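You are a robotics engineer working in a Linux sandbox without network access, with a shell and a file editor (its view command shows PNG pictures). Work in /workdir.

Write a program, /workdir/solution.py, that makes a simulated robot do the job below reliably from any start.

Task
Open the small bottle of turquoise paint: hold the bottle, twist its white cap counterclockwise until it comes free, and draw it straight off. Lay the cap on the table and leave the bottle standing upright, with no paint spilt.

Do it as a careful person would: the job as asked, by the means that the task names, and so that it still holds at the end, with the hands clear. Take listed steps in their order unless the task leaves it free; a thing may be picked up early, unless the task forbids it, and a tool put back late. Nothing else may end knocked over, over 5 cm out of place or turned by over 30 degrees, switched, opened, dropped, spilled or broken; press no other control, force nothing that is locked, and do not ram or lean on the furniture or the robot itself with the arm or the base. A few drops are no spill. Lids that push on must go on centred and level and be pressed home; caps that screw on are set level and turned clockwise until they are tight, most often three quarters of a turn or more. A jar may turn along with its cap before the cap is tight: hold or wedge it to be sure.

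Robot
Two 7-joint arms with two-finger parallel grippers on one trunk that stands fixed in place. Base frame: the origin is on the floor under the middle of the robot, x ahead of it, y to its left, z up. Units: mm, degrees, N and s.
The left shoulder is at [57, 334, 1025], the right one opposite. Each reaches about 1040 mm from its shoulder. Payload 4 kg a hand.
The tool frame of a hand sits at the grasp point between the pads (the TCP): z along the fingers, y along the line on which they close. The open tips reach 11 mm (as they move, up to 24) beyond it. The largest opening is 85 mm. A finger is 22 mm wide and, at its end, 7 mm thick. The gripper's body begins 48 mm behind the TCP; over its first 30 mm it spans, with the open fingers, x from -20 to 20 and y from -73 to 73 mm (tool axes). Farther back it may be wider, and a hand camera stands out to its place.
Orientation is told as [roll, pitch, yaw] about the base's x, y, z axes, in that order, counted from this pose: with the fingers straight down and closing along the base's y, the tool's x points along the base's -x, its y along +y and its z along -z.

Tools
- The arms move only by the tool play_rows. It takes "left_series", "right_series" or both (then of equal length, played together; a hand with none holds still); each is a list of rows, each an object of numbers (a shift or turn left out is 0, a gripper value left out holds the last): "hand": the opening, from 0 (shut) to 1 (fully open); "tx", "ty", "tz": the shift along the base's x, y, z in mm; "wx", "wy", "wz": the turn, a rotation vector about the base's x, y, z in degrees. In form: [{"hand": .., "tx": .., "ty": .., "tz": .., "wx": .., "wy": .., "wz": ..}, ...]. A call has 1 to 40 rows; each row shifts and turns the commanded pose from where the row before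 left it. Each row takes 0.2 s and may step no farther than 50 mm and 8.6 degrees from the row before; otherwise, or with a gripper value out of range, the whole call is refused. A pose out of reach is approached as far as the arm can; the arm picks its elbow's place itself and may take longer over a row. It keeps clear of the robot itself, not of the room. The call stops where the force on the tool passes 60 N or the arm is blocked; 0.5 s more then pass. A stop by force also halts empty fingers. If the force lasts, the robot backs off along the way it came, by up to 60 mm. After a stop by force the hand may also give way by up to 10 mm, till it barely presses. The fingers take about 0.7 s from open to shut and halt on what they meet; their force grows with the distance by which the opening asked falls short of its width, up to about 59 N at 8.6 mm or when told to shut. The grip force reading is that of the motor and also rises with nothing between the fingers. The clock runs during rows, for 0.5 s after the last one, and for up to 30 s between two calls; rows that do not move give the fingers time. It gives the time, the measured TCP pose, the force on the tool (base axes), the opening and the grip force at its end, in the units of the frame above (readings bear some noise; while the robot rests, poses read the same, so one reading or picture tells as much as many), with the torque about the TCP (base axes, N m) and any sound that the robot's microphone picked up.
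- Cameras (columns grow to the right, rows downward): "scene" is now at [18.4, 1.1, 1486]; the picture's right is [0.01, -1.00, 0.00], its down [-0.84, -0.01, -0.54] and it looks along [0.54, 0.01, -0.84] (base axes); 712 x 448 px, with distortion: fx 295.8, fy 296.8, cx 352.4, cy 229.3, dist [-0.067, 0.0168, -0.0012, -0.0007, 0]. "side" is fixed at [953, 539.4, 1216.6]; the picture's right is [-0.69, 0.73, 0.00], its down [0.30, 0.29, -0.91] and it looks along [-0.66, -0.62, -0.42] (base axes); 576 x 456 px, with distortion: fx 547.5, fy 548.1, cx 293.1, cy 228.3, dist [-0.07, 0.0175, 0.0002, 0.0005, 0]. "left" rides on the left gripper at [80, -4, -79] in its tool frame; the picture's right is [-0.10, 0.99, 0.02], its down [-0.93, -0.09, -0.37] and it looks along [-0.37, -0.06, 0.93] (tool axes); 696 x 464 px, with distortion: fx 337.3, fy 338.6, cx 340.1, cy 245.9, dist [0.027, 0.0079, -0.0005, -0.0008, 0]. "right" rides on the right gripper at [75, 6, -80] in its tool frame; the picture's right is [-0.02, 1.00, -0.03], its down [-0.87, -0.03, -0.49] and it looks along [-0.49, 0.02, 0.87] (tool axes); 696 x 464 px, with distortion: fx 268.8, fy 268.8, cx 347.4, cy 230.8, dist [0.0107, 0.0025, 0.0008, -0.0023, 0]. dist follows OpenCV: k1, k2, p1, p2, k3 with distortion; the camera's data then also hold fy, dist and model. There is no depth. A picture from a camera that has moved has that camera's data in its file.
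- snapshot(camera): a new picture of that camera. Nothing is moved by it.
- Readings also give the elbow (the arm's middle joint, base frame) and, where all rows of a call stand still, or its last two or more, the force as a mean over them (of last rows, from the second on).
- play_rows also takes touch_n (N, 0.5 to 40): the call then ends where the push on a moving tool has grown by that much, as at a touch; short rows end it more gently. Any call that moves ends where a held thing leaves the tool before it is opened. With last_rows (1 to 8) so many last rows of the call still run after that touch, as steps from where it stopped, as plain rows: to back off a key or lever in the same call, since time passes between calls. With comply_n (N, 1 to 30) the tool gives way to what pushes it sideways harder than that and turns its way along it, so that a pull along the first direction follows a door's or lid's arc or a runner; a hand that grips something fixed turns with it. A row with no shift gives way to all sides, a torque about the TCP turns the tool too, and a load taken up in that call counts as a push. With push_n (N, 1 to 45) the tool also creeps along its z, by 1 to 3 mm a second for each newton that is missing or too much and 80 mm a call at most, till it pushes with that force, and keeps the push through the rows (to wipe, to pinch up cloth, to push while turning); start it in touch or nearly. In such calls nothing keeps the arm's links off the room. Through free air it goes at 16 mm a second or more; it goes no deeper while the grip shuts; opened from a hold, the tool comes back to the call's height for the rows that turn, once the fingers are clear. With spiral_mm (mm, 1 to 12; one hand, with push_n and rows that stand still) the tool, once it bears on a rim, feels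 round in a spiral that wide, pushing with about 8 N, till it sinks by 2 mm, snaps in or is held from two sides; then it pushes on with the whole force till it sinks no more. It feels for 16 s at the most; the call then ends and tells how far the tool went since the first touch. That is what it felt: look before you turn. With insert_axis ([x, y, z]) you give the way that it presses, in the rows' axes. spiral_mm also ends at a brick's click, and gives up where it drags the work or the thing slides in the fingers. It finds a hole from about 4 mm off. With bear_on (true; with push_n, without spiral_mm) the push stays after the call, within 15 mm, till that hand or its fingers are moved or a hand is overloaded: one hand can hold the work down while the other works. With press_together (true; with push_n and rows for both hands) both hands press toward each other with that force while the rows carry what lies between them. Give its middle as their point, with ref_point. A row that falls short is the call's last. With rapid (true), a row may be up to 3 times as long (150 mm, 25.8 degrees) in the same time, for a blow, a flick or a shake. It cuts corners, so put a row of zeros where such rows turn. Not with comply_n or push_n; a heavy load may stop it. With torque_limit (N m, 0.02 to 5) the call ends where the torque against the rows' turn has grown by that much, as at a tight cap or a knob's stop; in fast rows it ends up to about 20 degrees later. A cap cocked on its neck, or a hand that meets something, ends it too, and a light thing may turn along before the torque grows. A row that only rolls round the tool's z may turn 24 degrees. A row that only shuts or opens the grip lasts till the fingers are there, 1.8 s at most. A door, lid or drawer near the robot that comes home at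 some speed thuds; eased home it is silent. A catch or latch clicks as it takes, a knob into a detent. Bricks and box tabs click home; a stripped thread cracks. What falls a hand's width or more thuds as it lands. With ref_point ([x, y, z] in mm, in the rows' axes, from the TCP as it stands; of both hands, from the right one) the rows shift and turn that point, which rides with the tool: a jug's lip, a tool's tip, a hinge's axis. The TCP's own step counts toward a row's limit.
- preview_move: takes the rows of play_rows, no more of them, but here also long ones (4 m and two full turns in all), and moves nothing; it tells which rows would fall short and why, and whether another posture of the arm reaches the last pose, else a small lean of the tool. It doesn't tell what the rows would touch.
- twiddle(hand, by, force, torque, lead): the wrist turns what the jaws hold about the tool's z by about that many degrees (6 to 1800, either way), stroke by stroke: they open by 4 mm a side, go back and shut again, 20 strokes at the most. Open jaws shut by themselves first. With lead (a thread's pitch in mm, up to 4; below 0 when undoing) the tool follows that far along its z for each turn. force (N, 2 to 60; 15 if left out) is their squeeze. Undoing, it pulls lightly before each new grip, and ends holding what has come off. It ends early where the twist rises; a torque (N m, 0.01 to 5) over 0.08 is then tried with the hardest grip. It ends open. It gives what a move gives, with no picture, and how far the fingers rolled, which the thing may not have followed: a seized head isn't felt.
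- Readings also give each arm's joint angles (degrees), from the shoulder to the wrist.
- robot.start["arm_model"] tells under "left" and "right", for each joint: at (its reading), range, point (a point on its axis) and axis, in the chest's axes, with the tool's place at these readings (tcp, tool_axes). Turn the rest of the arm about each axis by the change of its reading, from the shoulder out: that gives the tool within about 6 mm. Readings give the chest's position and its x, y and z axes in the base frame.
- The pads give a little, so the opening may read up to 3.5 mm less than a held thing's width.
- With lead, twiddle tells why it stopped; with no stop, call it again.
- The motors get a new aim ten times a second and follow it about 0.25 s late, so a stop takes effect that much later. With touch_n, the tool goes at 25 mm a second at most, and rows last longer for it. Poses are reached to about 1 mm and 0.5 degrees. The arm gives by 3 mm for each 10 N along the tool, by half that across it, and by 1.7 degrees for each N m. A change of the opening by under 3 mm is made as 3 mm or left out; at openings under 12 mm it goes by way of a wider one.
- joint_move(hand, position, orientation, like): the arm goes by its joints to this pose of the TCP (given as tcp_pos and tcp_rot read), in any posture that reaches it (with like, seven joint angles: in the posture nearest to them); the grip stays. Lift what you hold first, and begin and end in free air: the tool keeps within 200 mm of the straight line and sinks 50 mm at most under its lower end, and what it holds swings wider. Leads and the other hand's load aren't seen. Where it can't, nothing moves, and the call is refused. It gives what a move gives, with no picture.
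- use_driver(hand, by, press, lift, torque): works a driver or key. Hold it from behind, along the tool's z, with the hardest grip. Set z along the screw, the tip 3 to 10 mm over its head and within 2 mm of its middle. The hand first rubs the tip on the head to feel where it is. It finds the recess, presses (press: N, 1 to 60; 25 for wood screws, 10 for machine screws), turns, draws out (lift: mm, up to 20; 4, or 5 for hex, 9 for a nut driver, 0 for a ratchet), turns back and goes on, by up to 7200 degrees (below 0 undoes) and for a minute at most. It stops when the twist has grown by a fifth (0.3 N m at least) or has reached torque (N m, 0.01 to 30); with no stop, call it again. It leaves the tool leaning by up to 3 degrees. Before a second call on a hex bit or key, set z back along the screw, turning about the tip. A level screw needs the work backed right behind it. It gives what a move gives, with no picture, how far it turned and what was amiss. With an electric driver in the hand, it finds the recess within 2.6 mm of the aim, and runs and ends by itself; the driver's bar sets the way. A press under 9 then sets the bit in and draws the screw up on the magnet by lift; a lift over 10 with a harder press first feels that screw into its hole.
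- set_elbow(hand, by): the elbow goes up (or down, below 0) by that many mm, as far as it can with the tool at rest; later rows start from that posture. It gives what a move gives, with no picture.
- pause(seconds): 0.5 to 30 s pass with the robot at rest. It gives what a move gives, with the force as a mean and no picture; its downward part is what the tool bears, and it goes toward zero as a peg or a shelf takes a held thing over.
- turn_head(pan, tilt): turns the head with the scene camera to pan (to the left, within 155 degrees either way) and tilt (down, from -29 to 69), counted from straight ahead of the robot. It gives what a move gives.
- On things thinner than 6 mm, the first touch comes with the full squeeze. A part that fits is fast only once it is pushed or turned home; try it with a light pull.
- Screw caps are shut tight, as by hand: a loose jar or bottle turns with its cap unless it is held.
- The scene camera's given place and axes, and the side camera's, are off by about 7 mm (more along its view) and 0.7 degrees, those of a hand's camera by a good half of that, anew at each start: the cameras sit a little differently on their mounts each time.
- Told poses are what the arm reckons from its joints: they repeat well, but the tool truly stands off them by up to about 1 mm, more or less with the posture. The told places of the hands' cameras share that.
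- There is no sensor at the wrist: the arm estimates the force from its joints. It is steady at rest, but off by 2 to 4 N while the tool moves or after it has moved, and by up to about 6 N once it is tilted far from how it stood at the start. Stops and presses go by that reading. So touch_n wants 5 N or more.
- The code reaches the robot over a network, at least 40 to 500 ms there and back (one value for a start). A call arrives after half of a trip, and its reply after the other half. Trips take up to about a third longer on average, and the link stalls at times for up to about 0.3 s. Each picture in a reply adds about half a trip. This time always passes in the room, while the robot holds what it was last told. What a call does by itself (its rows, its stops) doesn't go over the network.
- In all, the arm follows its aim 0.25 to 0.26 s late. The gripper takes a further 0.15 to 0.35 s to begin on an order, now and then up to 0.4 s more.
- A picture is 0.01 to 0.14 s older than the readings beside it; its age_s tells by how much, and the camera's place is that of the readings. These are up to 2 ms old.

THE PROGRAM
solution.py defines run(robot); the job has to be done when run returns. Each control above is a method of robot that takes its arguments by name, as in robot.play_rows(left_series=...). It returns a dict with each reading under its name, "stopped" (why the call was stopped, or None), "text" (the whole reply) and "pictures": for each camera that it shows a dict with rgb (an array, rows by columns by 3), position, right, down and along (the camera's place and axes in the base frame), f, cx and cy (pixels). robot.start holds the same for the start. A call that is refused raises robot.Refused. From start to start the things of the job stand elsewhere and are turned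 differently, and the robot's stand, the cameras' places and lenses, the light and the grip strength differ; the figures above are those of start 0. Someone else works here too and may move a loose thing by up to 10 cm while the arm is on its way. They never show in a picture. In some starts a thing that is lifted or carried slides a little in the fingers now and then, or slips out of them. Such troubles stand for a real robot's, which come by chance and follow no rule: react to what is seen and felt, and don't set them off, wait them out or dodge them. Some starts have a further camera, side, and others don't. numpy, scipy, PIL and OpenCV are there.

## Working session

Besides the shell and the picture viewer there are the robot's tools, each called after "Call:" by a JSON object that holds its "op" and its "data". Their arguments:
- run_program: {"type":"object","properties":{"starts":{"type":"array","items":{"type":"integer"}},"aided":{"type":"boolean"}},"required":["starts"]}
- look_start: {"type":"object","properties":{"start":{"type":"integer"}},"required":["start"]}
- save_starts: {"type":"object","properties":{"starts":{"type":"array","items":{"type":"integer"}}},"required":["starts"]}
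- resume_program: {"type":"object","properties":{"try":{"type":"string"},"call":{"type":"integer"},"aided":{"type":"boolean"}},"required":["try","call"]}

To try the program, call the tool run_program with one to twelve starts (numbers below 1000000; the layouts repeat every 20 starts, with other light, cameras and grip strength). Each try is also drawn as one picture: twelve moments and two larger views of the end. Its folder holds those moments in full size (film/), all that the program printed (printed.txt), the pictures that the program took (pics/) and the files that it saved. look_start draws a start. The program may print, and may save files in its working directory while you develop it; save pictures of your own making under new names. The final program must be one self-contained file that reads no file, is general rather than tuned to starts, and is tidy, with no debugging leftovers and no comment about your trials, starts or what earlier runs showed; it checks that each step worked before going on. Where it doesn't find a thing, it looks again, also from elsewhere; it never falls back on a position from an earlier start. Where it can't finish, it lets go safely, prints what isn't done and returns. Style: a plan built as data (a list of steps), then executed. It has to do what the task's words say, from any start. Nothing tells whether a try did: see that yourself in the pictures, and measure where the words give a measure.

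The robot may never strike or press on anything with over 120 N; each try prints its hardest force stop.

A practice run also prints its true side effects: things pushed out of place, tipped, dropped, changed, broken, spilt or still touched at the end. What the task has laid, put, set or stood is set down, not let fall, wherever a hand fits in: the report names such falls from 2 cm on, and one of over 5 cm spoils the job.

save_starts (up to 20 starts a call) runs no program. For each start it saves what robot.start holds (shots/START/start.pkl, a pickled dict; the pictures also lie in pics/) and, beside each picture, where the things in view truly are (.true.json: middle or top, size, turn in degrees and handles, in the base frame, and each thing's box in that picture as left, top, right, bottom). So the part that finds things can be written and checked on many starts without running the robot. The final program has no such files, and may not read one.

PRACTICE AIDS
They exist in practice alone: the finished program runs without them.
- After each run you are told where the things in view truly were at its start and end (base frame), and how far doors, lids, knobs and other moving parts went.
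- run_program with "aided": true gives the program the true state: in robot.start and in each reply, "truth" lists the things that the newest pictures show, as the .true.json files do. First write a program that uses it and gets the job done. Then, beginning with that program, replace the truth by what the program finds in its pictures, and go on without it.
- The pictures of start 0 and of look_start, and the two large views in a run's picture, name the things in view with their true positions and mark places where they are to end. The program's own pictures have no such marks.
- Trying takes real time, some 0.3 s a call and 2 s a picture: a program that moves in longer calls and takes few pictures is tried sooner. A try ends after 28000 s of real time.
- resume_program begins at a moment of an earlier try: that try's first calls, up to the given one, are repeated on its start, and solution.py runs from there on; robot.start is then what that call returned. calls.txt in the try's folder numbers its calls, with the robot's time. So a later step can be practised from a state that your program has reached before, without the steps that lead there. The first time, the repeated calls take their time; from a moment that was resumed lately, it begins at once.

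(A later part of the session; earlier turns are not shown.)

```bash
cd /workdir && cat dev/main.py
```

```text
"""Open the small bottle of turquoise paint and lay its cap on the table.

One hand (the holder) takes the standing bottle from the side and, if need be,
brings it within reach of the other hand (the turner). The turner comes from
above, unscrews the cap stroke by stroke, draws it off and lays it down.
Units are mm, degrees and N, in the robot's base frame.
"""
from collections import namedtuple

import cv2
import numpy as np
from scipy import ndimage
from scipy.spatial.transform import Rotation

UP = np.array([0.0, 0.0, 1.0])
FINGERS_DOWN = np.diag([-1.0, 1.0, -1.0])

# The robot.
FULL_OPENING = 85
SHUT_TIP_LENGTH = 23.6      # how far shut fingers reach beyond the TCP
SIDE_REACH = 985            # from the shoulder, with the fingers nearly level
TOP_REACH = 680             # from the shoulder, with the fingers straight down
TOP_POSTURE = [10, 20, 0, 90, 0, 35, 0]
SIDE_POSTURE = [10, 45, -20, 115, 10, -45, 25]
TOUCH = 6                   # a push that counts as a touch
BUMP = 12                   # a push that must not arise on a free way

# The bottle, and where the hands take it.
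BOTTLE_HEIGHT = 100
CAP_HEIGHT = 15
CAP_RADIUS = 15.3
HOLD_HEIGHT = 48
HOLD_DIP = 12
CAP_GRIP_HEIGHT = 10        # of the TCP over the cap's top
STROKE = 80
THREAD_PITCH = 3
MOST_STROKES = 16
TRIAL_PULL = 7
DRAW_OFF = 23
APPROACH = [(100, 40), (45, 0), (3, 0)]     # TCP behind and above the hold

# Where to look from: TCP x, TCP y outward, dip of the hands, pan of the head.
Lookout = namedtuple("Lookout", "x y dip pan")
LOOKOUTS = [Lookout(540, 220, 55, 0), Lookout(500, 380, 40, 20),
            Lookout(600, 150, 40, -20)]
LOOKOUT_HEIGHT = 1050
CLEAR_HEIGHT = 205          # over the table, where a hand may swing freely

# The map of the space in front of the robot.
CELL = 4.0
MAP_X = np.arange(400, 1040, CELL)
MAP_Y = np.arange(-640, 640, CELL)


class Setback(Exception):
    """A step did not work out."""


def require(condition, trouble):
    if not condition:
        raise Setback(trouble)


# ------------------------------------------------------------------ geometry

def direction(heading):
    return np.array([np.cos(np.radians(heading)), np.sin(np.radians(heading)), 0.0])


def bearing(origin, points):
    way = points - origin
    return np.degrees(np.arctan2(way[..., 1], way[..., 0]))


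def apart(origin, points):
    """Distance as seen from above."""
    return np.linalg.norm((points - origin)[..., :2], axis=-1)


def at_height(point, z):
    return np.array([point[0], point[1], z])


def attitude(heading, dip):
    """Tool axes: fingers along heading and dipped below level, camera on top."""
    cos, sin = np.cos(np.radians(dip)), np.sin(np.radians(dip))
    z = cos * direction(heading) - sin * UP
    x = sin * direction(heading) + cos * UP
    return np.column_stack([x, np.cross(z, x), z])


def grid(xs, ys, z):
    x, y = np.meshgrid(xs, ys, indexing="ij")
    return np.stack([x, y, np.full(x.shape, float(z))], -1)


def patch(middle, span, step):
    """Points of a level square around middle."""
    offsets = np.arange(-span, span + step / 2, step)
    return grid(middle[0] + offsets, middle[1] + offsets, middle[2]).reshape(-1, 3)


def rings(radius, heights, angles=(-50, -25, 0, 25, 50)):
    return np.array([radius * direction(a) + h * UP for h in heights for a in angles])


# -------------------------------------------------------------------- vision

# Points on and beside the bottle, from its foot, with x toward the camera.
FOOT_BAND = rings(17, (4, 13, 22))
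LABEL = rings(17, (28, 44, 60))
SHOULDER = rings(17, (67, 72, 77))
NECK = rings(13, (92, 97, 102), (-25, 0, 25))
BESIDE = np.vstack([rings(21.5, (7, 19, 68, 75), (-85, 85)), rings(17, (-4,))])
CIRCLE = rings(1, (0,), range(0, 360, 10))


def project(view, points):
    """Rows and columns at which points show in a picture."""
    way = points - view["position"]
    depth = way @ view["along"]
    depth = np.where(depth > 10, depth, np.nan)
    x, y = way @ view["right"] / depth, way @ view["down"] / depth
    k1, k2, p1, p2, k3 = view.get("dist", np.zeros(5))
    r2 = x * x + y * y
    gain = np.where(r2 < 3, 1 + r2 * (k1 + r2 * (k2 + r2 * k3)), np.nan)
    u = x * gain + 2 * p1 * x * y + p2 * (r2 + 2 * x * x)
    v = y * gain + 2 * p2 * x * y + p1 * (r2 + 2 * y * y)
    return view["cy"] + view.get("fy", view["f"]) * v, view["cx"] + view["f"] * u


def sample(view, image, points):
    """The image's values at points in space; NaN where they are out of view."""
    pixels = np.nan_to_num(project(view, points), nan=-9)
    return ndimage.map_coordinates(image, pixels, order=1, cval=np.nan)


def blur(image, sigma):
    return cv2.GaussianBlur(image.astype(np.float32), (0, 0), sigma)


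def peak(points, scores, within):
    """The middle of the points that score nearly as well as the best."""
    weights = np.maximum(scores - scores.max() + within, 0)
    return weights @ points / weights.sum()


def grain(view):
    """Fine texture, with its contrast evened out."""
    grey = np.log(view["rgb"].mean(2) + 10)
    detail = blur(grey, 1.2) - blur(grey, 4)
    return detail / np.sqrt(blur(detail ** 2, 6) + 1e-5)


def turquoise(view):
    """From 0 to 1 for each pixel."""
    red, green, _ = np.moveaxis(blur(view["rgb"], 0.8), 2, 0)
    return np.clip(((green - red) / (green + red + 20) - 0.08) / 0.12, 0, 1)


def whiteness(view):
    return np.log(blur(view["rgb"], 0.8).min(2) + 10)


def find_table(views):
    """Rough height of the table and a map of its bare cells, or None.

    The grain in two pictures from different places matches only on the table's
    own plane, which tells the table from the floor and from what stands on it.
    """
    grains = [grain(view) for view in views]

    def flattened(z):
        cells = grid(MAP_X, MAP_Y, z)
        return [sample(view, image, cells) for view, image in zip(views, grains)]

    def match(z):
        return np.nanmean(np.multiply(*flattened(z)))

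    height = max(np.arange(600, 900, 4.0), key=match)
    if match(height) < 0.25:
        return None
    first, second = np.nan_to_num(flattened(height))
    power = np.sqrt(blur(first ** 2, 2.5) * blur(second ** 2, 2.5))
    flat = (blur(first * second, 2.5) > 0.6 * power) & (first * second != 0)
    colour = np.log(blur(views[0]["rgb"], 1.5) + 10)
    tint = sample(views[0], colour[..., 0] - colour[..., 2], grid(MAP_X, MAP_Y, height))
    return height, flat & (np.abs(tint - np.median(tint[flat])) < 0.25)


def share(view, image, feet, pattern):
    """Mean of the image over a pattern that stands at each foot, facing the camera."""
    facing = (view["position"] - feet) * [1, 1, 0]
    facing /= np.linalg.norm(facing, axis=-1, keepdims=True) + 1e-9
    axes = np.stack([facing, np.cross(UP, facing), np.broadcast_to(UP, facing.shape)], -2)
    values = sample(view, image, feet[..., None, :] + pattern @ axes)
    seen = np.isfinite(values).sum(-1)
    mean = np.nansum(values, -1) / np.maximum(seen, 1)
    return np.where(seen > len(pattern) / 2, mean, np.nan)


def bottle_scores(view, paint, feet):
    """How well an upright bottle at each foot explains the turquoise in view."""
    band, label, shoulder, beside = (
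        share(view, paint, feet, part) for part in (FOOT_BAND, LABEL, SHOULDER, BESIDE))
    band = np.where(np.isnan(band), 0.8 * shoulder, band)
    return np.nan_to_num(np.sqrt(band * shoulder) * (1 - label) * (1 - beside))


def find_bottle(view, places):
    """The foot of the upright bottle, near one of the places, and its score."""
    paint = turquoise(view)
    feet = places[share(view, paint, places, rings(17, (72,), (0,))) > 0.3]
    if not len(feet):
        return None, 0.0
    feet = patch(feet[bottle_scores(view, paint, feet).argmax()], 14, 1)
    scores = bottle_scores(view, paint, feet)
    if scores.max() < 0.35:
        return None, 0.0
    return peak(feet, scores, 0.08), scores.max()


def is_open(view, foot):
    """Without its white cap the bottle shows a turquoise neck."""
    return share(view, turquoise(view), foot, NECK) > 0.5


def find_cap(view, places):
    """The middle of the cap's white top, among the places, or None."""
    white = whiteness(view)
    inside, outside = (
        sample(view, white, places[:, None] + (CAP_RADIUS + margin) * CIRCLE)
        for margin in (-1.8, 1.8))
    scores = np.clip(np.nan_to_num(inside - outside) / 0.35, -1, 1).mean(1)
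    if scores.max() < 0.5:
        return None
    near = apart(places[scores.argmax()], places) < 8
    return peak(places[near], scores[near], 0.06)


# --------------------------------------------------------------------- robot

class Arm:
    """One arm with its gripper and camera; keeps track of the commanded pose."""

    def __init__(self, robot, readings, name):
        self.robot, self.readings, self.name = robot, readings, name
        self.outward = 1 if name == "left" else -1
        self.shoulder = np.array([57.0, 334.0 * self.outward, 1025.0])
        self.aim, self.axes = self.measured_pose()
        self.squeezing = False

    def measured_pose(self):
        turn = Rotation.from_euler("xyz", self.readings[f"{self.name}_tcp_rot"], degrees=True)
        return np.array(self.readings[f"{self.name}_tcp_pos"]), turn.as_matrix() @ FINGERS_DOWN

    @property
    def height(self):
        return self.readings[f"{self.name}_tcp_pos"][2]

    @property
    def gap(self):
        return self.readings[f"{self.name}_finger_gap"]

    @property
    def holding(self):
        return self.squeezing and self.gap > 8

    def look(self):
        return self.robot.snapshot(camera=self.name)["pictures"][self.name]

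    def play(self, rows, **stops):
        reply = self.robot.play_rows(**{f"{self.name}_series": rows}, **stops)
        self.readings.update(reply)
        return reply["stopped"]

    def fingers(self, opening):
        self.squeezing = opening == 0
        for _ in range(3):
            stopped = self.play([{"hand": opening / FULL_OPENING}, {"tz": 0}, {"tz": 0}])
            if not stopped and (self.squeezing or abs(self.gap - opening) < 5):
                return
        raise Setback(f"the {self.name} fingers are blocked")

    def try_move(self, goal, axes=None, speed=120, **stops):
        """Go straight toward a pose; tell whether the hand got there."""
        axes = self.axes if axes is None else axes
        shift = goal - self.aim
        turn = Rotation.from_matrix(axes @ self.axes.T).as_rotvec(degrees=True)
        count = max(np.linalg.norm(shift) / (0.2 * speed), np.linalg.norm(turn) / 8, 1)
        count = min(int(np.ceil(count)), 40)
        steps = (np.concatenate([shift, turn]) / count).tolist()
        row = dict(zip(("tx", "ty", "tz", "wx", "wy", "wz"), steps))
        stopped = self.play([row] * count, **stops)
        return self.settle(goal, axes, stopped)

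    def settle(self, goal, axes, stopped):
        """Note where a move has left the hand; tell whether that is its goal."""
        self.aim, self.axes = self.measured_pose()
        askew = np.degrees(Rotation.from_matrix(axes @ self.axes.T).magnitude())
        if stopped or np.linalg.norm(goal - self.aim) > 5 or askew > 5:
            return False
        self.aim, self.axes = goal, axes
        return True

    def move(self, goal, axes=None, speed=120, **stops):
        require(self.try_move(goal, axes, speed, **stops),
                f"the {self.name} hand did not get to {np.round(goal)}")

    def ease(self, goal, axes=None):
        """Move slowly, giving up at a light bump."""
        self.move(goal, axes, speed=25, touch_n=BUMP)

    def swing(self, goal, axes, posture):
        """Go through free air by the joints, into the given kind of posture."""
        angles = Rotation.from_matrix(axes @ FINGERS_DOWN).as_euler("xyz", degrees=True)
        reply = self.robot.joint_move(hand=self.name, position=goal.tolist(),
                                      orientation=angles.tolist(), like=posture)
        self.readings.update(reply)
        require(self.settle(goal, axes, reply["stopped"]),
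                f"the {self.name} arm did not get to {np.round(goal)}")

    def rise_to(self, z):
        if self.aim[2] < z:
            self.try_move(at_height(self.aim, z), speed=80)
            require(self.height > z - 25, f"the {self.name} hand cannot rise")

    def feel_down(self, lowest):
        """Sink until something is met; give the TCP's height there, or None."""
        while self.aim[2] > lowest + 0.1:
            goal = at_height(self.aim, max(lowest, self.aim[2] - 50))
            if not self.try_move(goal, speed=6, touch_n=TOUCH):
                return self.aim[2]
        return None


class Job:
    """What is known so far."""

    def __init__(self, robot):
        self.robot = robot
        readings = dict(robot.start)
        self.arms = [Arm(robot, readings, name) for name in ("left", "right")]
        self.holder, self.turner = self.arms
        self.table = None           # height of the table top
        self.room = None            # for each map cell, the bare table around it
        self.table_felt = False
        self.foot = None            # middle of the bottle's foot
        self.heading = None         # the way the holder's fingers point
        self.cap = None             # middle of the cap's top
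        self.capped = True
        self.cap_laid = False

    @property
    def cells(self):
        return grid(MAP_X, MAP_Y, self.table)

    def best_cell(self, allowed, cost):
        return self.cells[allowed][cost[allowed].argmin()] if allowed.any() else None


# --------------------------------------------------------------------- steps

def swing_to_lookout(arm, lookout):
    goal = np.array([lookout.x, lookout.y * arm.outward, LOOKOUT_HEIGHT], float)
    axes = attitude(0, lookout.dip)
    if np.linalg.norm(goal - arm.aim) > 60 or not np.allclose(axes, arm.axes, atol=0.1):
        arm.swing(goal, axes, TOP_POSTURE)


def go_to_lookout(job, lookout):
    for arm in sorted(job.arms, key=lambda arm: arm.outward * arm.aim[1]):
        swing_to_lookout(arm, lookout)


def survey_table(job):
    for lookout in LOOKOUTS:
        go_to_lookout(job, lookout)
        findings = []
        for arm in job.arms:
            first = arm.look()
            arm.move(arm.aim + 50 * direction(0))
            findings.append(find_table([first, arm.look()]))
        if any(findings):
            heights, bare = zip(*filter(None, findings))
            job.table = np.mean(heights)
            job.room = CELL * ndimage.distance_transform_edt(np.any(bare, 0))
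            return
    raise Setback("the table was not seen")


def sight_bottle(job):
    """Look for the standing bottle with the head and both hands; tell if it is seen."""
    sightings = []
    for camera in ("scene", "left", "right"):
        view = job.robot.snapshot(camera=camera)["pictures"][camera]
        sightings.append((*find_bottle(view, job.cells), view))
    foot, _, view = max(sightings, key=lambda sighting: sighting[1])
    if foot is not None:
        job.foot, job.capped = foot, not is_open(view, foot)
    return foot is not None


def seek_bottle(job):
    for lookout in LOOKOUTS:
        go_to_lookout(job, lookout)
        job.robot.turn_head(pan=lookout.pan, tilt=45)
        if sight_bottle(job):
            return
    raise Setback("no upright turquoise bottle was seen")


def feel_table(job):
    """Measure the table's height with the fingertips, well away from the bottle."""
    arm = min(job.arms, key=lambda arm: apart(arm.shoulder, job.foot))
    allowed = ((job.room > 35) & (apart(job.foot, job.cells) > 200)
               & (apart(arm.shoulder, job.cells) < TOP_REACH))
    spot = job.best_cell(allowed, apart(arm.aim, job.cells))
    require(spot is not None, "no bare table is within reach")
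    lookout = arm.aim, arm.axes
    arm.fingers(0)
    arm.move(spot + 160 * UP, attitude(0, 90))
    arm.move(spot + (SHUT_TIP_LENGTH + 30) * UP)
    met = arm.feel_down(job.table + SHUT_TIP_LENGTH - 35)
    arm.rise_to(job.table + 160)
    arm.move(*lookout)
    arm.fingers(FULL_OPENING)
    require(met is not None, "the table was not felt where it was seen")
    job.table, job.table_felt = met - SHUT_TIP_LENGTH, True
    job.foot = at_height(job.foot, job.table)


def work_spot(job, holder, turner):
    """The nearest place for the bottle that suits both hands, or None."""
    if apart(holder.shoulder, job.foot) > SIDE_REACH:
        return None
    if apart(turner.shoulder, job.foot) < TOP_REACH - 5:
        return job.foot
    allowed = ((job.room > 45) & (apart(turner.shoulder, job.cells) < TOP_REACH - 20)
               & (apart(holder.shoulder, job.cells) < SIDE_REACH - 50))
    return job.best_cell(allowed, apart(job.foot, job.cells))


def share_work(job):
    """Give the hands the parts that move the bottle least."""
    ways = {}
    for pair in (tuple(job.arms), tuple(job.arms[::-1])):
        spot = work_spot(job, *pair)
        if spot is not None:
            ways[pair] = (apart(job.foot, spot), apart(pair[1].shoulder, spot))
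    require(ways, "the bottle is out of reach")
    job.holder, job.turner = min(ways, key=ways.get)
    slant = np.interp(apart(job.holder.shoulder, job.foot), [600, SIDE_REACH], [25, 0])
    job.heading = bearing(job.holder.shoulder, job.foot) - job.holder.outward * slant


def confirm_bottle(job, within):
    """See with the holder's camera that the bottle stands where it is thought to."""
    foot, _ = find_bottle(job.holder.look(), patch(job.foot, within, 3))
    require(foot is not None and apart(job.foot, foot) < within,
            "the bottle does not stand where it did")
    job.foot = foot


def hold_point(job, back, up):
    return job.foot + (HOLD_HEIGHT + up) * UP - back * direction(job.heading)


def close_on_bottle(job):
    job.holder.fingers(50)
    job.holder.fingers(0)
    require(27 < job.holder.gap < 40, "the bottle is not between the fingers")


def hold_bottle(job):
    holder = job.holder
    holder.swing(hold_point(job, 110, 180), attitude(job.heading, 25), SIDE_POSTURE)
    confirm_bottle(job, 50)
    for back, up in APPROACH:
        go = holder.move if up else holder.ease
        go(hold_point(job, back, up), attitude(job.heading, HOLD_DIP))
        confirm_bottle(job, 15 if up else 10)
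    close_on_bottle(job)


def stand_bottle(job):
    met = job.holder.feel_down(job.table + HOLD_HEIGHT - 10)
    require(met is not None, "the table was not felt under the bottle")


def bring_bottle_near(job):
    holder = job.holder
    spot = work_spot(job, holder, job.turner)
    require(spot is not None, "there is no room for the bottle within reach")
    holder.move(holder.aim + 12 * UP, speed=20)
    holder.move(holder.aim + spot - job.foot, speed=40)
    job.foot = spot
    require(holder.holding, "the bottle slipped from the fingers")
    stand_bottle(job)
    holder.fingers(60)
    confirm_bottle(job, 20)
    holder.ease(hold_point(job, *APPROACH[-1]))
    close_on_bottle(job)


def centre_over_cap(job):
    """Sight the cap with the wrist turned two ways, which cancels the camera's offset."""
    turner, near = job.turner, job.foot + BOTTLE_HEIGHT * UP
    turner.fingers(FULL_OPENING)
    turner.move(near + 100 * UP, attitude(job.heading + STROKE / 2, 78))
    equations, sightings = [], []
    for turn in (STROKE / 2 + 20, -STROKE / 2):
        turner.move(near + 50 * UP, attitude(job.heading + turn, 90))
        seen = find_cap(turner.look(), patch(near, 25, 0.5))
        require(seen is not None, "the cap was not seen on the bottle")
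        equations.append(np.hstack([np.eye(2), turner.axes[:2, :2]]))
        sightings.append(seen[:2])
    middle = np.linalg.solve(np.vstack(equations), np.concatenate(sightings))
    job.cap = at_height(middle, near[2])
    require(apart(near, job.cap) < 18, "the two hands' cameras disagree on the cap")


def straddle_cap(job):
    """Feel the cap's top, then lower the open fingers on both sides of it."""
    turner = job.turner
    turner.fingers(0)
    turner.move(job.cap + (SHUT_TIP_LENGTH + 12) * UP, speed=40)
    met = turner.feel_down(job.cap[2] + SHUT_TIP_LENGTH - 12)
    require(met is not None, "the cap's top was not felt")
    job.cap = at_height(job.cap, met - SHUT_TIP_LENGTH)
    turner.move(job.cap + (SHUT_TIP_LENGTH + 8) * UP, speed=40)
    turner.fingers(44)
    turner.ease(job.cap + CAP_GRIP_HEIGHT * UP)


def draw_cap(job):
    """Pull lightly, straight up; tell whether the cap has come off.

    Only a free cap lets the hands part: one on its thread lifts the holder along.
    """
    turner, seat = job.turner, job.turner.aim
    seated = turner.height - job.holder.height
    for lift, pull in ((TRIAL_PULL, TOUCH), (DRAW_OFF, BUMP)):
        turner.try_move(seat + lift * UP, speed=6, touch_n=pull)
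        require(turner.holding, "the cap slipped from the fingers")
        parted = turner.height - job.holder.height - seated
        if parted < 0.7 * lift:
            turner.try_move(turner.aim - parted * UP, speed=6, touch_n=BUMP)
            return False
    return True


def unscrew_cap(job):
    """Turn the cap counterclockwise, stroke by stroke, until it can be drawn off."""
    holder, turner = job.holder, job.turner
    standing = holder.height
    begin, end = (attitude(job.heading + turn, 90) for turn in (-STROKE / 2, STROKE / 2))
    for stroke in range(1, MOST_STROKES + 1):
        risen = THREAD_PITCH * min(stroke * STROKE / 360, 1)
        grip = job.cap + (CAP_GRIP_HEIGHT + risen) * UP
        turner.fingers(0)
        require(turner.holding and holder.holding, "the grip on cap or bottle was lost")
        turner.move(grip, end, torque_limit=3)
        if draw_cap(job):
            job.capped = False
            return
        turner.fingers(44)
        if holder.height > standing + 1.5:
            stand_bottle(job)
        turner.move(grip, begin)
    raise Setback("the cap does not come free")


def lay_cap(job):
    turner, cells = job.turner, job.cells
    distance = apart(job.foot, cells)
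    beyond_holder = (cells - job.foot) @ direction(job.heading) > 0.2 * distance
    allowed = ((job.room > 35) & (distance > 115) & beyond_holder
               & (apart(turner.shoulder, cells) < TOP_REACH))
    spot = job.best_cell(allowed, distance - 2 * np.minimum(job.room, 90))
    require(spot is not None, "there is no room for the cap on the table")
    resting = job.table + CAP_HEIGHT + CAP_GRIP_HEIGHT
    turner.move(at_height(spot, turner.aim[2]), speed=70)
    turner.move(at_height(spot, resting + 18), speed=70)
    met = turner.feel_down(resting - 10)
    require(turner.holding, "the cap slipped from the fingers")
    require(met is not None, "the table was not felt under the cap")
    turner.fingers(55)
    turner.rise_to(job.table + 150)
    job.cap = find_cap(turner.look(), patch(spot + CAP_HEIGHT * UP, 30, 1))
    require(job.cap is not None, "the cap was not seen where it was laid")
    job.cap_laid = True


def release_bottle(job):
    holder = job.holder
    stand_bottle(job)
    holder.fingers(FULL_OPENING)
    holder.ease(holder.aim - 50 * direction(job.heading))
    holder.move(hold_point(job, 110, 40), speed=80)


def pick_up_cap(job):
    raise SystemExit("cap dropped")


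def check_result(job):
    require(sight_bottle(job), "the bottle was not seen standing")
    require(not job.capped, "the bottle does not look open")


def let_go(job):
    """Set down whatever is held and take the hands up, clear of everything."""
    if job.table is None:
        return
    for arm in (job.turner, job.holder):
        try:
            if arm.holding:
                arm.feel_down(job.table + 15)
            arm.fingers(60)
            arm.rise_to(job.table + CLEAR_HEIGHT)
            arm.fingers(FULL_OPENING)
            swing_to_lookout(arm, LOOKOUTS[0])
        except (Setback, job.robot.Refused) as trouble:
            print(f"While letting go: {trouble}")


# ---------------------------------------------------------------------- plan

def always(job):
    return True


def table_unknown(job):
    return not job.table_felt


def still_capped(job):
    return job.capped


def too_far(job):
    return job.capped and apart(job.turner.shoulder, job.foot) > TOP_REACH


def cap_fallen(job):
    return not (job.turner.holding or job.cap_laid)


Step = namedtuple("Step", "name action needed")
PLAN = [
    Step("survey the table", survey_table, table_unknown),
    Step("find the bottle", seek_bottle, always),
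    Step("feel the table's height", feel_table, table_unknown),
    Step("choose the hands' parts", share_work, still_capped),
    Step("take hold of the bottle", hold_bottle, still_capped),
    Step("bring the bottle within reach", bring_bottle_near, too_far),
    Step("centre the hand over the cap", centre_over_cap, still_capped),
    Step("set the fingers around the cap", straddle_cap, still_capped),
    Step("unscrew the cap and draw it off", unscrew_cap, still_capped),
    Step("pick up the fallen cap", pick_up_cap, cap_fallen),
    Step("lay the cap on the table", lay_cap, lambda job: job.turner.holding),
    Step("let go of the bottle", release_bottle, lambda job: job.holder.holding),
    Step("see that the bottle stands open", check_result, always),
]
MOST_ROUNDS = 6


def run(robot):
    """Work through the plan; after a setback let go, and take up what is still needed."""
    job = Job(robot)
    for _ in range(MOST_ROUNDS):
        for index, step in enumerate(PLAN):
            try:
                if step.needed(job):
                    step.action(job)
            except (Setback, robot.Refused) as trouble:
                print(f"Could not {step.name}: {trouble}")
                let_go(job)
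                break
        else:
            print("Done: the bottle stands open and its cap lies on the table.")
            return
    print("Not done: " + "; ".join(step.name for step in PLAN[index:]))
```

```bash
cd /workdir && cat dev/trace.py && cat dev/show.py && ls runs
```

```text
# ---- DEV TRACE (not part of the final program)
import pickle as _pk, time as _tm
_run=run;_T=open('trace.txt','w');_LOG=[]
def _w(*a): print(*a,file=_T,flush=True)
def _r(x): return None if x is None else np.round(x,1).tolist()
class _Spy:
    def __init__(s,r): s.r=r;s.start=r.start;s.Refused=r.Refused;s.n=0
    def __getattr__(s,name):
        def f(**k):
            o=getattr(s.r,name)(**k);s.n+=1
            if name=='snapshot':
                T={t['name']:t for t in o.get('truth',[]) if 'turquoise paint' in t['name']}
                _LOG.append(dict(tag=_STEP[0],n=s.n,cam=k['camera'],pic=o['pictures'][k['camera']],truth=T))
                _w(s.n,'snap',k['camera'],[(t['centre'],t['yaw'],t['tilt']) for t in T.values()]);return o
            a=k.get('hand') or ('left' if 'left_series' in k else 'right')
            rows=k.get(a+'_series',[]);tot=[round(sum(r.get(q,0) for r in rows)) for q in('tx','ty','tz','wz')]
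            extra=[l for l in o['text'].split('\n') if not l.startswith(('t:','left','right','chest','head','stopped'))]
            _w(s.n,name[:5],a[0],tot,o['t'],o[a+'_tcp_pos'],'oz',o[('right' if a=='left' else 'left')+'_tcp_pos'][2],'F',o[a+'_contact_force'],'Tz',o[a+'_torque'][2],'gap',o[a+'_finger_gap'],o[a+'_grip_force'],np.round(o[a+'_joint angles']).astype(int).tolist(),(o['stopped'] or '').split('; the commanded')[0][:170].replace('the force on the tool changed by as much as was asked','TOUCH'),*extra,list(o.get('pictures',{})) or '')
            return o
        return f
_STEP=['']
def _wrap(n):
    g=globals()[n]
    def f(*a,**k):
        o=g(*a,**k);_w('     ',n,[_r(x) if np.ndim(x) else (x if x is None else round(float(x),2)) for x in o] if isinstance(o,tuple) else (o if isinstance(o,(bool,np.bool_)) else _r(o)));return o
    globals()[n]=f
for _n in('find_bottle','find_cap','is_open'): _wrap(_n)
def run(robot):
    import sys
    acts={s.action.__code__ for s in PLAN}
    def prof(fr,ev,arg):
        if fr.f_code in acts:
            j=fr.f_locals['job']
            if ev=='call': _STEP[0]=fr.f_code.co_name;_w('==',_STEP[0])
            elif ev=='return': _w('   -> table',_r(j.table),'foot',_r(j.foot),'cap',_r(j.cap),'heading',_r(j.heading))
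    sys.setprofile(prof)
    try: _run(_Spy(robot))
    finally:
        sys.setprofile(None);_pk.dump(_LOG,open('log.pkl','wb'))
import sys,pickle
from PIL import Image,ImageDraw
# usage: out cols scale run:tag[:cam] ...
out,cols,sc=sys.argv[1],int(sys.argv[2]),float(sys.argv[3]);ims=[]
for a in sys.argv[4:]:
    r,tag,*c=a.split(':')
    for e in pickle.load(open(f'runs/{r}/log.pkl','rb')):
        if e['tag']==tag and (not c or e['cam']==c[0]): ims.append((a+e['cam'],e['pic']['rgb']))
W,H=int(700*sc),int(464*sc)
M=Image.new('RGB',(W*cols,H*((len(ims)+cols-1)//cols)))
for k,(n,i) in enumerate(ims):
    i=Image.fromarray(i);i=i.resize((int(i.width*sc),int(i.height*sc)),Image.LANCZOS);ImageDraw.Draw(i).text((3,3),n,fill='yellow');M.paste(i,((k%cols)*W,(k//cols)*H))
M.save(out)
002_start0
003_start0
003_start1
003_start2
003_start3
003_start4
003_start5
003_start6
003_start7
003_start8
003_start9
004_start9
005_start21
005_start22
005_start25
005_start29
006_start25
007_start20
007_start23
007_start24
007_start25
007_start26
007_start27
007_start28
007_start40
007_start41
007_start42
```

View /workdir/runs/007_start25/film.png

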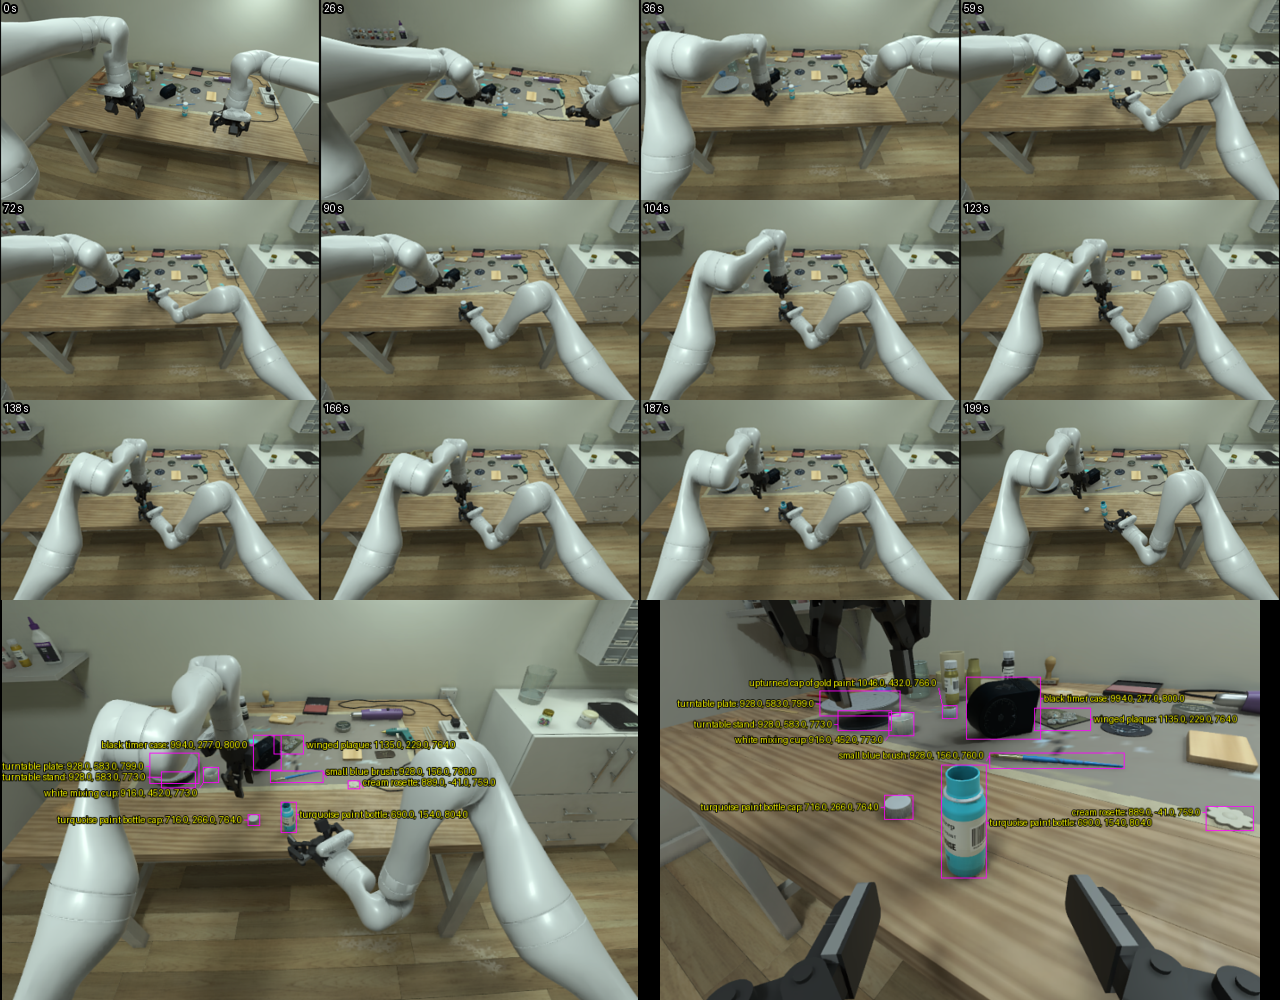

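```bash
cd /workdir && cut -c1-190 runs/007_start25/trace.txt | tail -60; ls runs/007_start25
```

```text
      find_cap [692.7, 150.7, 856.5]
   -> table 756.5 foot [693.0, 154.6, 756.5] cap [689.3, 151.6, 856.5] heading 35.5
== straddle_cap
44 play_ l [0, 0, 0, 0] 103.6 [693.4, 155.1, 906.6] oz 804.7 F [-0.9, 0.0, 2.0] Tz 0.02 gap 0.0 57.2 [18, 55, 7, 43, -5, 82, -9]  
45 play_ l [-4, -3, -14, 0] 105.1 [689.7, 152.4, 892.3] oz 804.7 F [-1.7, -0.2, 2.3] Tz 0.08 gap 0.0 57.4 [18, 55, 7, 46, -5, 79, -9]  
46 play_ l [0, 0, -24, 0] 109.2 [690.1, 152.0, 879.2] oz 804.8 F [-1.1, -0.6, 3.2] Tz 0.0 gap 0.0 63.0 [18, 56, 6, 47, -5, 77, -9] stopped in row 16 (left hand): TOUCH 
47 play_ l [-1, 0, 8, 0] 110.6 [688.6, 152.1, 887.3] oz 804.7 F [-0.7, -1.2, 0.4] Tz -0.07 gap 0.0 57.2 [18, 55, 7, 47, -5, 78, -9]  
48 play_ l [0, 0, 0, 0] 112.9 [688.7, 152.0, 887.2] oz 804.7 F [-0.7, -1.3, 0.4] Tz -0.07 gap 43.8 0.1 [18, 55, 6, 47, -5, 78, -9]  
49 play_ l [0, 0, -22, 0] 114.9 [689.2, 151.6, 865.5] oz 804.8 F [-1.6, -0.1, 1.7] Tz 0.09 gap 43.8 0.1 [18, 56, 6, 49, -5, 75, -9]  
   -> table 756.5 foot [693.0, 154.6, 756.5] cap [689.3, 151.6, 855.6] heading 35.5
== unscrew_cap
50 play_ l [0, 0, 0, 0] 117.0 [689.1, 151.8, 865.7] oz 804.7 F [-1.9, 0.3, 2.1] Tz 0.07 gap 30.4 72.7 [18, 56, 6, 49, -5, 75, -9]  
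51 play_ l [0, 0, 1, 80] 120.0 [689.3, 151.6, 866.8] oz 804.8 F [0.4, -1.0, 2.2] Tz -0.02 gap 30.4 72.2 [24, 57, 22, 49, -19, 76, -82]  
52 play_ l [0, 0, 7, 0] 122.2 [689.4, 152.0, 869.7] oz 807.7 F [0.0, -0.7, -0.2] Tz -0.03 gap 30.4 72.9 [24, 57, 22, 49, -19, 76, -82] stopped in row 6 (left hand): TOUCH 
53 play_ l [0, 0, 0, 0] 123.4 [689.3, 151.9, 869.6] oz 807.6 F [-0.1, -0.7, 0.7] Tz -0.03 gap 30.4 72.6 [24, 57, 22, 49, -19, 76, -82]  
54 play_ l [0, 0, 0, 0] 125.3 [688.5, 152.1, 869.5] oz 807.6 F [0.0, -1.2, 1.9] Tz -0.01 gap 44.1 0.0 [24, 57, 22, 50, -19, 76, -82]  
55 play_ r [0, 0, -10, 0] 127.9 [690.8, 153.4, 804.8] oz 869.6 F [-0.3, -1.2, 0.2] Tz -0.03 gap 31.8 65.6 [31, 71, -12, 92, -2, -61, 13] stopped in row 8 (right hand): TOUCH 
56 play_ l [0, 0, -3, -80] 130.9 [688.8, 152.8, 866.4] oz 804.8 F [-2.0, -0.3, 1.5] Tz 0.06 gap 44.1 0.0 [18, 56, 6, 49, -4, 75, -9]  
57 play_ l [0, 0, 0, 0] 133.1 [688.3, 152.5, 866.8] oz 804.8 F [-2.5, 0.3, 1.6] Tz 0.03 gap 30.4 72.9 [18, 56, 6, 49, -4, 75, -9]  
58 play_ l [0, 0, 1, 80] 136.0 [688.5, 151.7, 867.7] oz 804.9 F [0.2, -1.4, 2.5] Tz -0.01 gap 30.4 72.3 [23, 57, 21, 50, -18, 76, -82]  
59 play_ l [0, 0, 7, 0] 138.4 [688.6, 152.1, 871.0] oz 808.2 F [-0.4, -1.4, 1.2] Tz 0.0 gap 30.4 72.8 [23, 56, 21, 50, -18, 76, -82] stopped in row 6 (left hand): TOUCH 
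60 play_ l [0, 0, 0, 0] 139.5 [688.5, 152.2, 870.9] oz 808.1 F [-0.6, -0.9, 1.5] Tz 0.0 gap 30.4 72.7 [23, 56, 21, 50, -18, 76, -82]  
61 play_ l [0, 0, 0, 0] 141.5 [688.5, 152.2, 870.9] oz 808.0 F [-0.7, -0.5, 2.0] Tz 0.0 gap 44.1 0.0 [23, 56, 21, 50, -18, 76, -82]  
62 play_ r [0, 0, -10, 0] 144.1 [690.3, 154.3, 805.1] oz 871.0 F [-0.6, -5.7, -0.6] Tz 0.5 gap 31.8 65.5 [31, 72, -12, 92, -2, -61, 13] stopped in row 8 (right hand): TOUCH 
63 play_ l [1, -1, -4, -80] 147.0 [689.2, 151.4, 867.2] oz 805.1 F [-0.6, -0.6, 2.1] Tz 0.07 gap 44.1 0.1 [18, 56, 5, 48, -4, 75, -10]  
64 play_ l [0, 0, 0, 0] 149.2 [689.8, 152.4, 867.6] oz 804.7 F [-0.6, 1.9, 3.2] Tz 0.07 gap 30.4 72.7 [18, 56, 5, 48, -4, 75, -10]  
65 play_ l [0, 0, 1, 80] 152.1 [689.5, 152.4, 868.5] oz 804.7 F [-1.7, 2.9, 1.8] Tz -0.13 gap 30.4 72.8 [23, 57, 20, 49, -18, 76, -83]  
66 play_ l [0, 0, 7, 0] 154.2 [689.2, 152.7, 871.6] oz 807.9 F [-0.2, 3.6, -3.0] Tz -0.08 gap 30.4 72.2 [23, 56, 20, 49, -17, 76, -83]  
67 play_ l [0, 0, 0, 0] 155.4 [689.2, 152.7, 871.8] oz 808.1 F [-0.2, 3.6, -3.0] Tz -0.08 gap 30.4 73.0 [23, 56, 20, 49, -17, 76, -83]  
68 play_ l [0, 0, 0, 0] 158.2 [689.0, 153.4, 869.8] oz 804.9 F [-1.4, -0.1, 1.1] Tz 0.01 gap 44.1 0.1 [23, 56, 20, 50, -17, 76, -83]  
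69 play_ l [0, 0, -7, -80] 161.2 [689.5, 151.2, 868.4] oz 804.9 F [-1.3, 0.1, 1.6] Tz -0.09 gap 44.1 0.0 [17, 56, 4, 48, -3, 75, -10]  
70 play_ l [0, 0, 0, 0] 163.3 [690.0, 152.3, 869.4] oz 804.8 F [-1.1, 2.1, 2.2] Tz -0.1 gap 30.4 73.2 [17, 56, 4, 48, -3, 76, -10]  
71 play_ l [0, 0, 1, 80] 166.2 [689.6, 152.7, 869.8] oz 804.8 F [-1.2, 3.2, 2.4] Tz -0.19 gap 30.4 72.2 [23, 57, 20, 49, -17, 77, -83]  
72 play_ l [0, 0, 7, 0] 168.4 [689.3, 152.5, 876.0] oz 804.9 F [-0.9, 3.4, -0.8] Tz -0.2 gap 30.4 72.7 [23, 56, 20, 48, -17, 78, -83]  
73 play_ l [0, 0, 16, 0] 172.1 [689.6, 151.3, 892.0] oz 804.8 F [-0.6, 0.3, 0.9] Tz -0.03 gap 30.4 72.4 [23, 56, 20, 46, -17, 80, -84]  
   -> table 756.5 foot [693.0, 154.6, 756.5] cap [689.3, 151.6, 855.6] heading 35.5
== lay_cap
74 play_ l [27, 116, 0, 0] 174.9 [716.5, 267.1, 892.4] oz 804.8 F [-1.2, -0.2, 1.8] Tz 0.29 gap 30.4 72.3 [12, 57, 19, 44, -16, 81, -74]  
75 play_ l [0, 0, -92, 0] 177.2 [716.5, 267.0, 800.0] oz 804.8 F [-1.3, -0.8, 1.6] Tz 0.02 gap 30.4 73.0 [12, 62, 18, 52, -17, 69, -72]  
76 play_ l [0, 0, -28, 0] 182.2 [717.1, 267.2, 782.1] oz 804.8 F [-0.6, -1.7, 2.7] Tz 0.07 gap 30.4 72.6 [12, 63, 18, 52, -18, 67, -72] stopped in row 20 (left hand): TOUCH 
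77 play_ l [0, 0, 0, 0] 184.3 [717.0, 267.4, 782.1] oz 804.8 F [-0.7, -1.6, 1.9] Tz 0.07 gap 55.3 0.1 [12, 63, 18, 52, -18, 67, -72]  
78 play_ l [0, 0, 124, 0] 186.9 [716.4, 267.5, 905.9] oz 804.8 F [-0.1, -1.1, 0.7] Tz -0.04 gap 55.3 0.2 [12, 56, 19, 43, -16, 83, -74]  
79 snap left []
      find_cap [717.4, 269.1, 771.5]
   -> table 756.5 foot [693.0, 154.6, 756.5] cap [717.4, 269.1, 771.5] heading 35.5
== release_bottle
80 play_ r [0, 0, -11, 0] 189.7 [690.1, 154.3, 805.0] oz 905.8 F [-1.5, -3.9, 0.8] Tz 0.03 gap 31.8 65.8 [31, 72, -12, 92, -2, -61, 13] stopped in row 6 (right hand): TOUCH 
81 play_ r [0, 0, 0, 0] 192.0 [690.0, 154.3, 804.8] oz 905.8 F [-1.2, -3.6, 0.0] Tz 0.03 gap 85.0 0.1 [31, 72, -12, 92, -2, -61, 13]  
82 play_ r [-41, -29, 0, 0] 195.0 [648.6, 125.0, 805.1] oz 905.8 F [-2.3, -2.9, -0.3] Tz -0.07 gap 85.0 0.0 [30, 70, -12, 102, -2, -70, 12]  
83 play_ r [-46, -35, 40, 0] 196.9 [602.9, 90.4, 844.9] oz 905.6 F [-0.7, -3.4, 0.5] Tz 0.03 gap 85.0 0.0 [30, 64, -13, 115, -3, -77, 12]  
   -> table 756.5 foot [693.0, 154.6, 756.5] cap [717.4, 269.1, 771.5] heading 35.5
== check_result
84 snap scene []
      find_bottle [[679.3, 150.7, 756.5], 0.77]
85 snap left []
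      find_bottle [[690.1, 156.4, 756.5], 0.93]
86 snap right []
      find_bottle [[695.8, 154.6, 756.5], 1.0]
      is_open True
   -> table 756.5 foot [695.8, 154.6, 756.5] cap [717.4, 269.1, 771.5] heading 35.5
calls.txt
film
film.png
log.pkl
pics
printed.txt
solution.py
trace.txt
```

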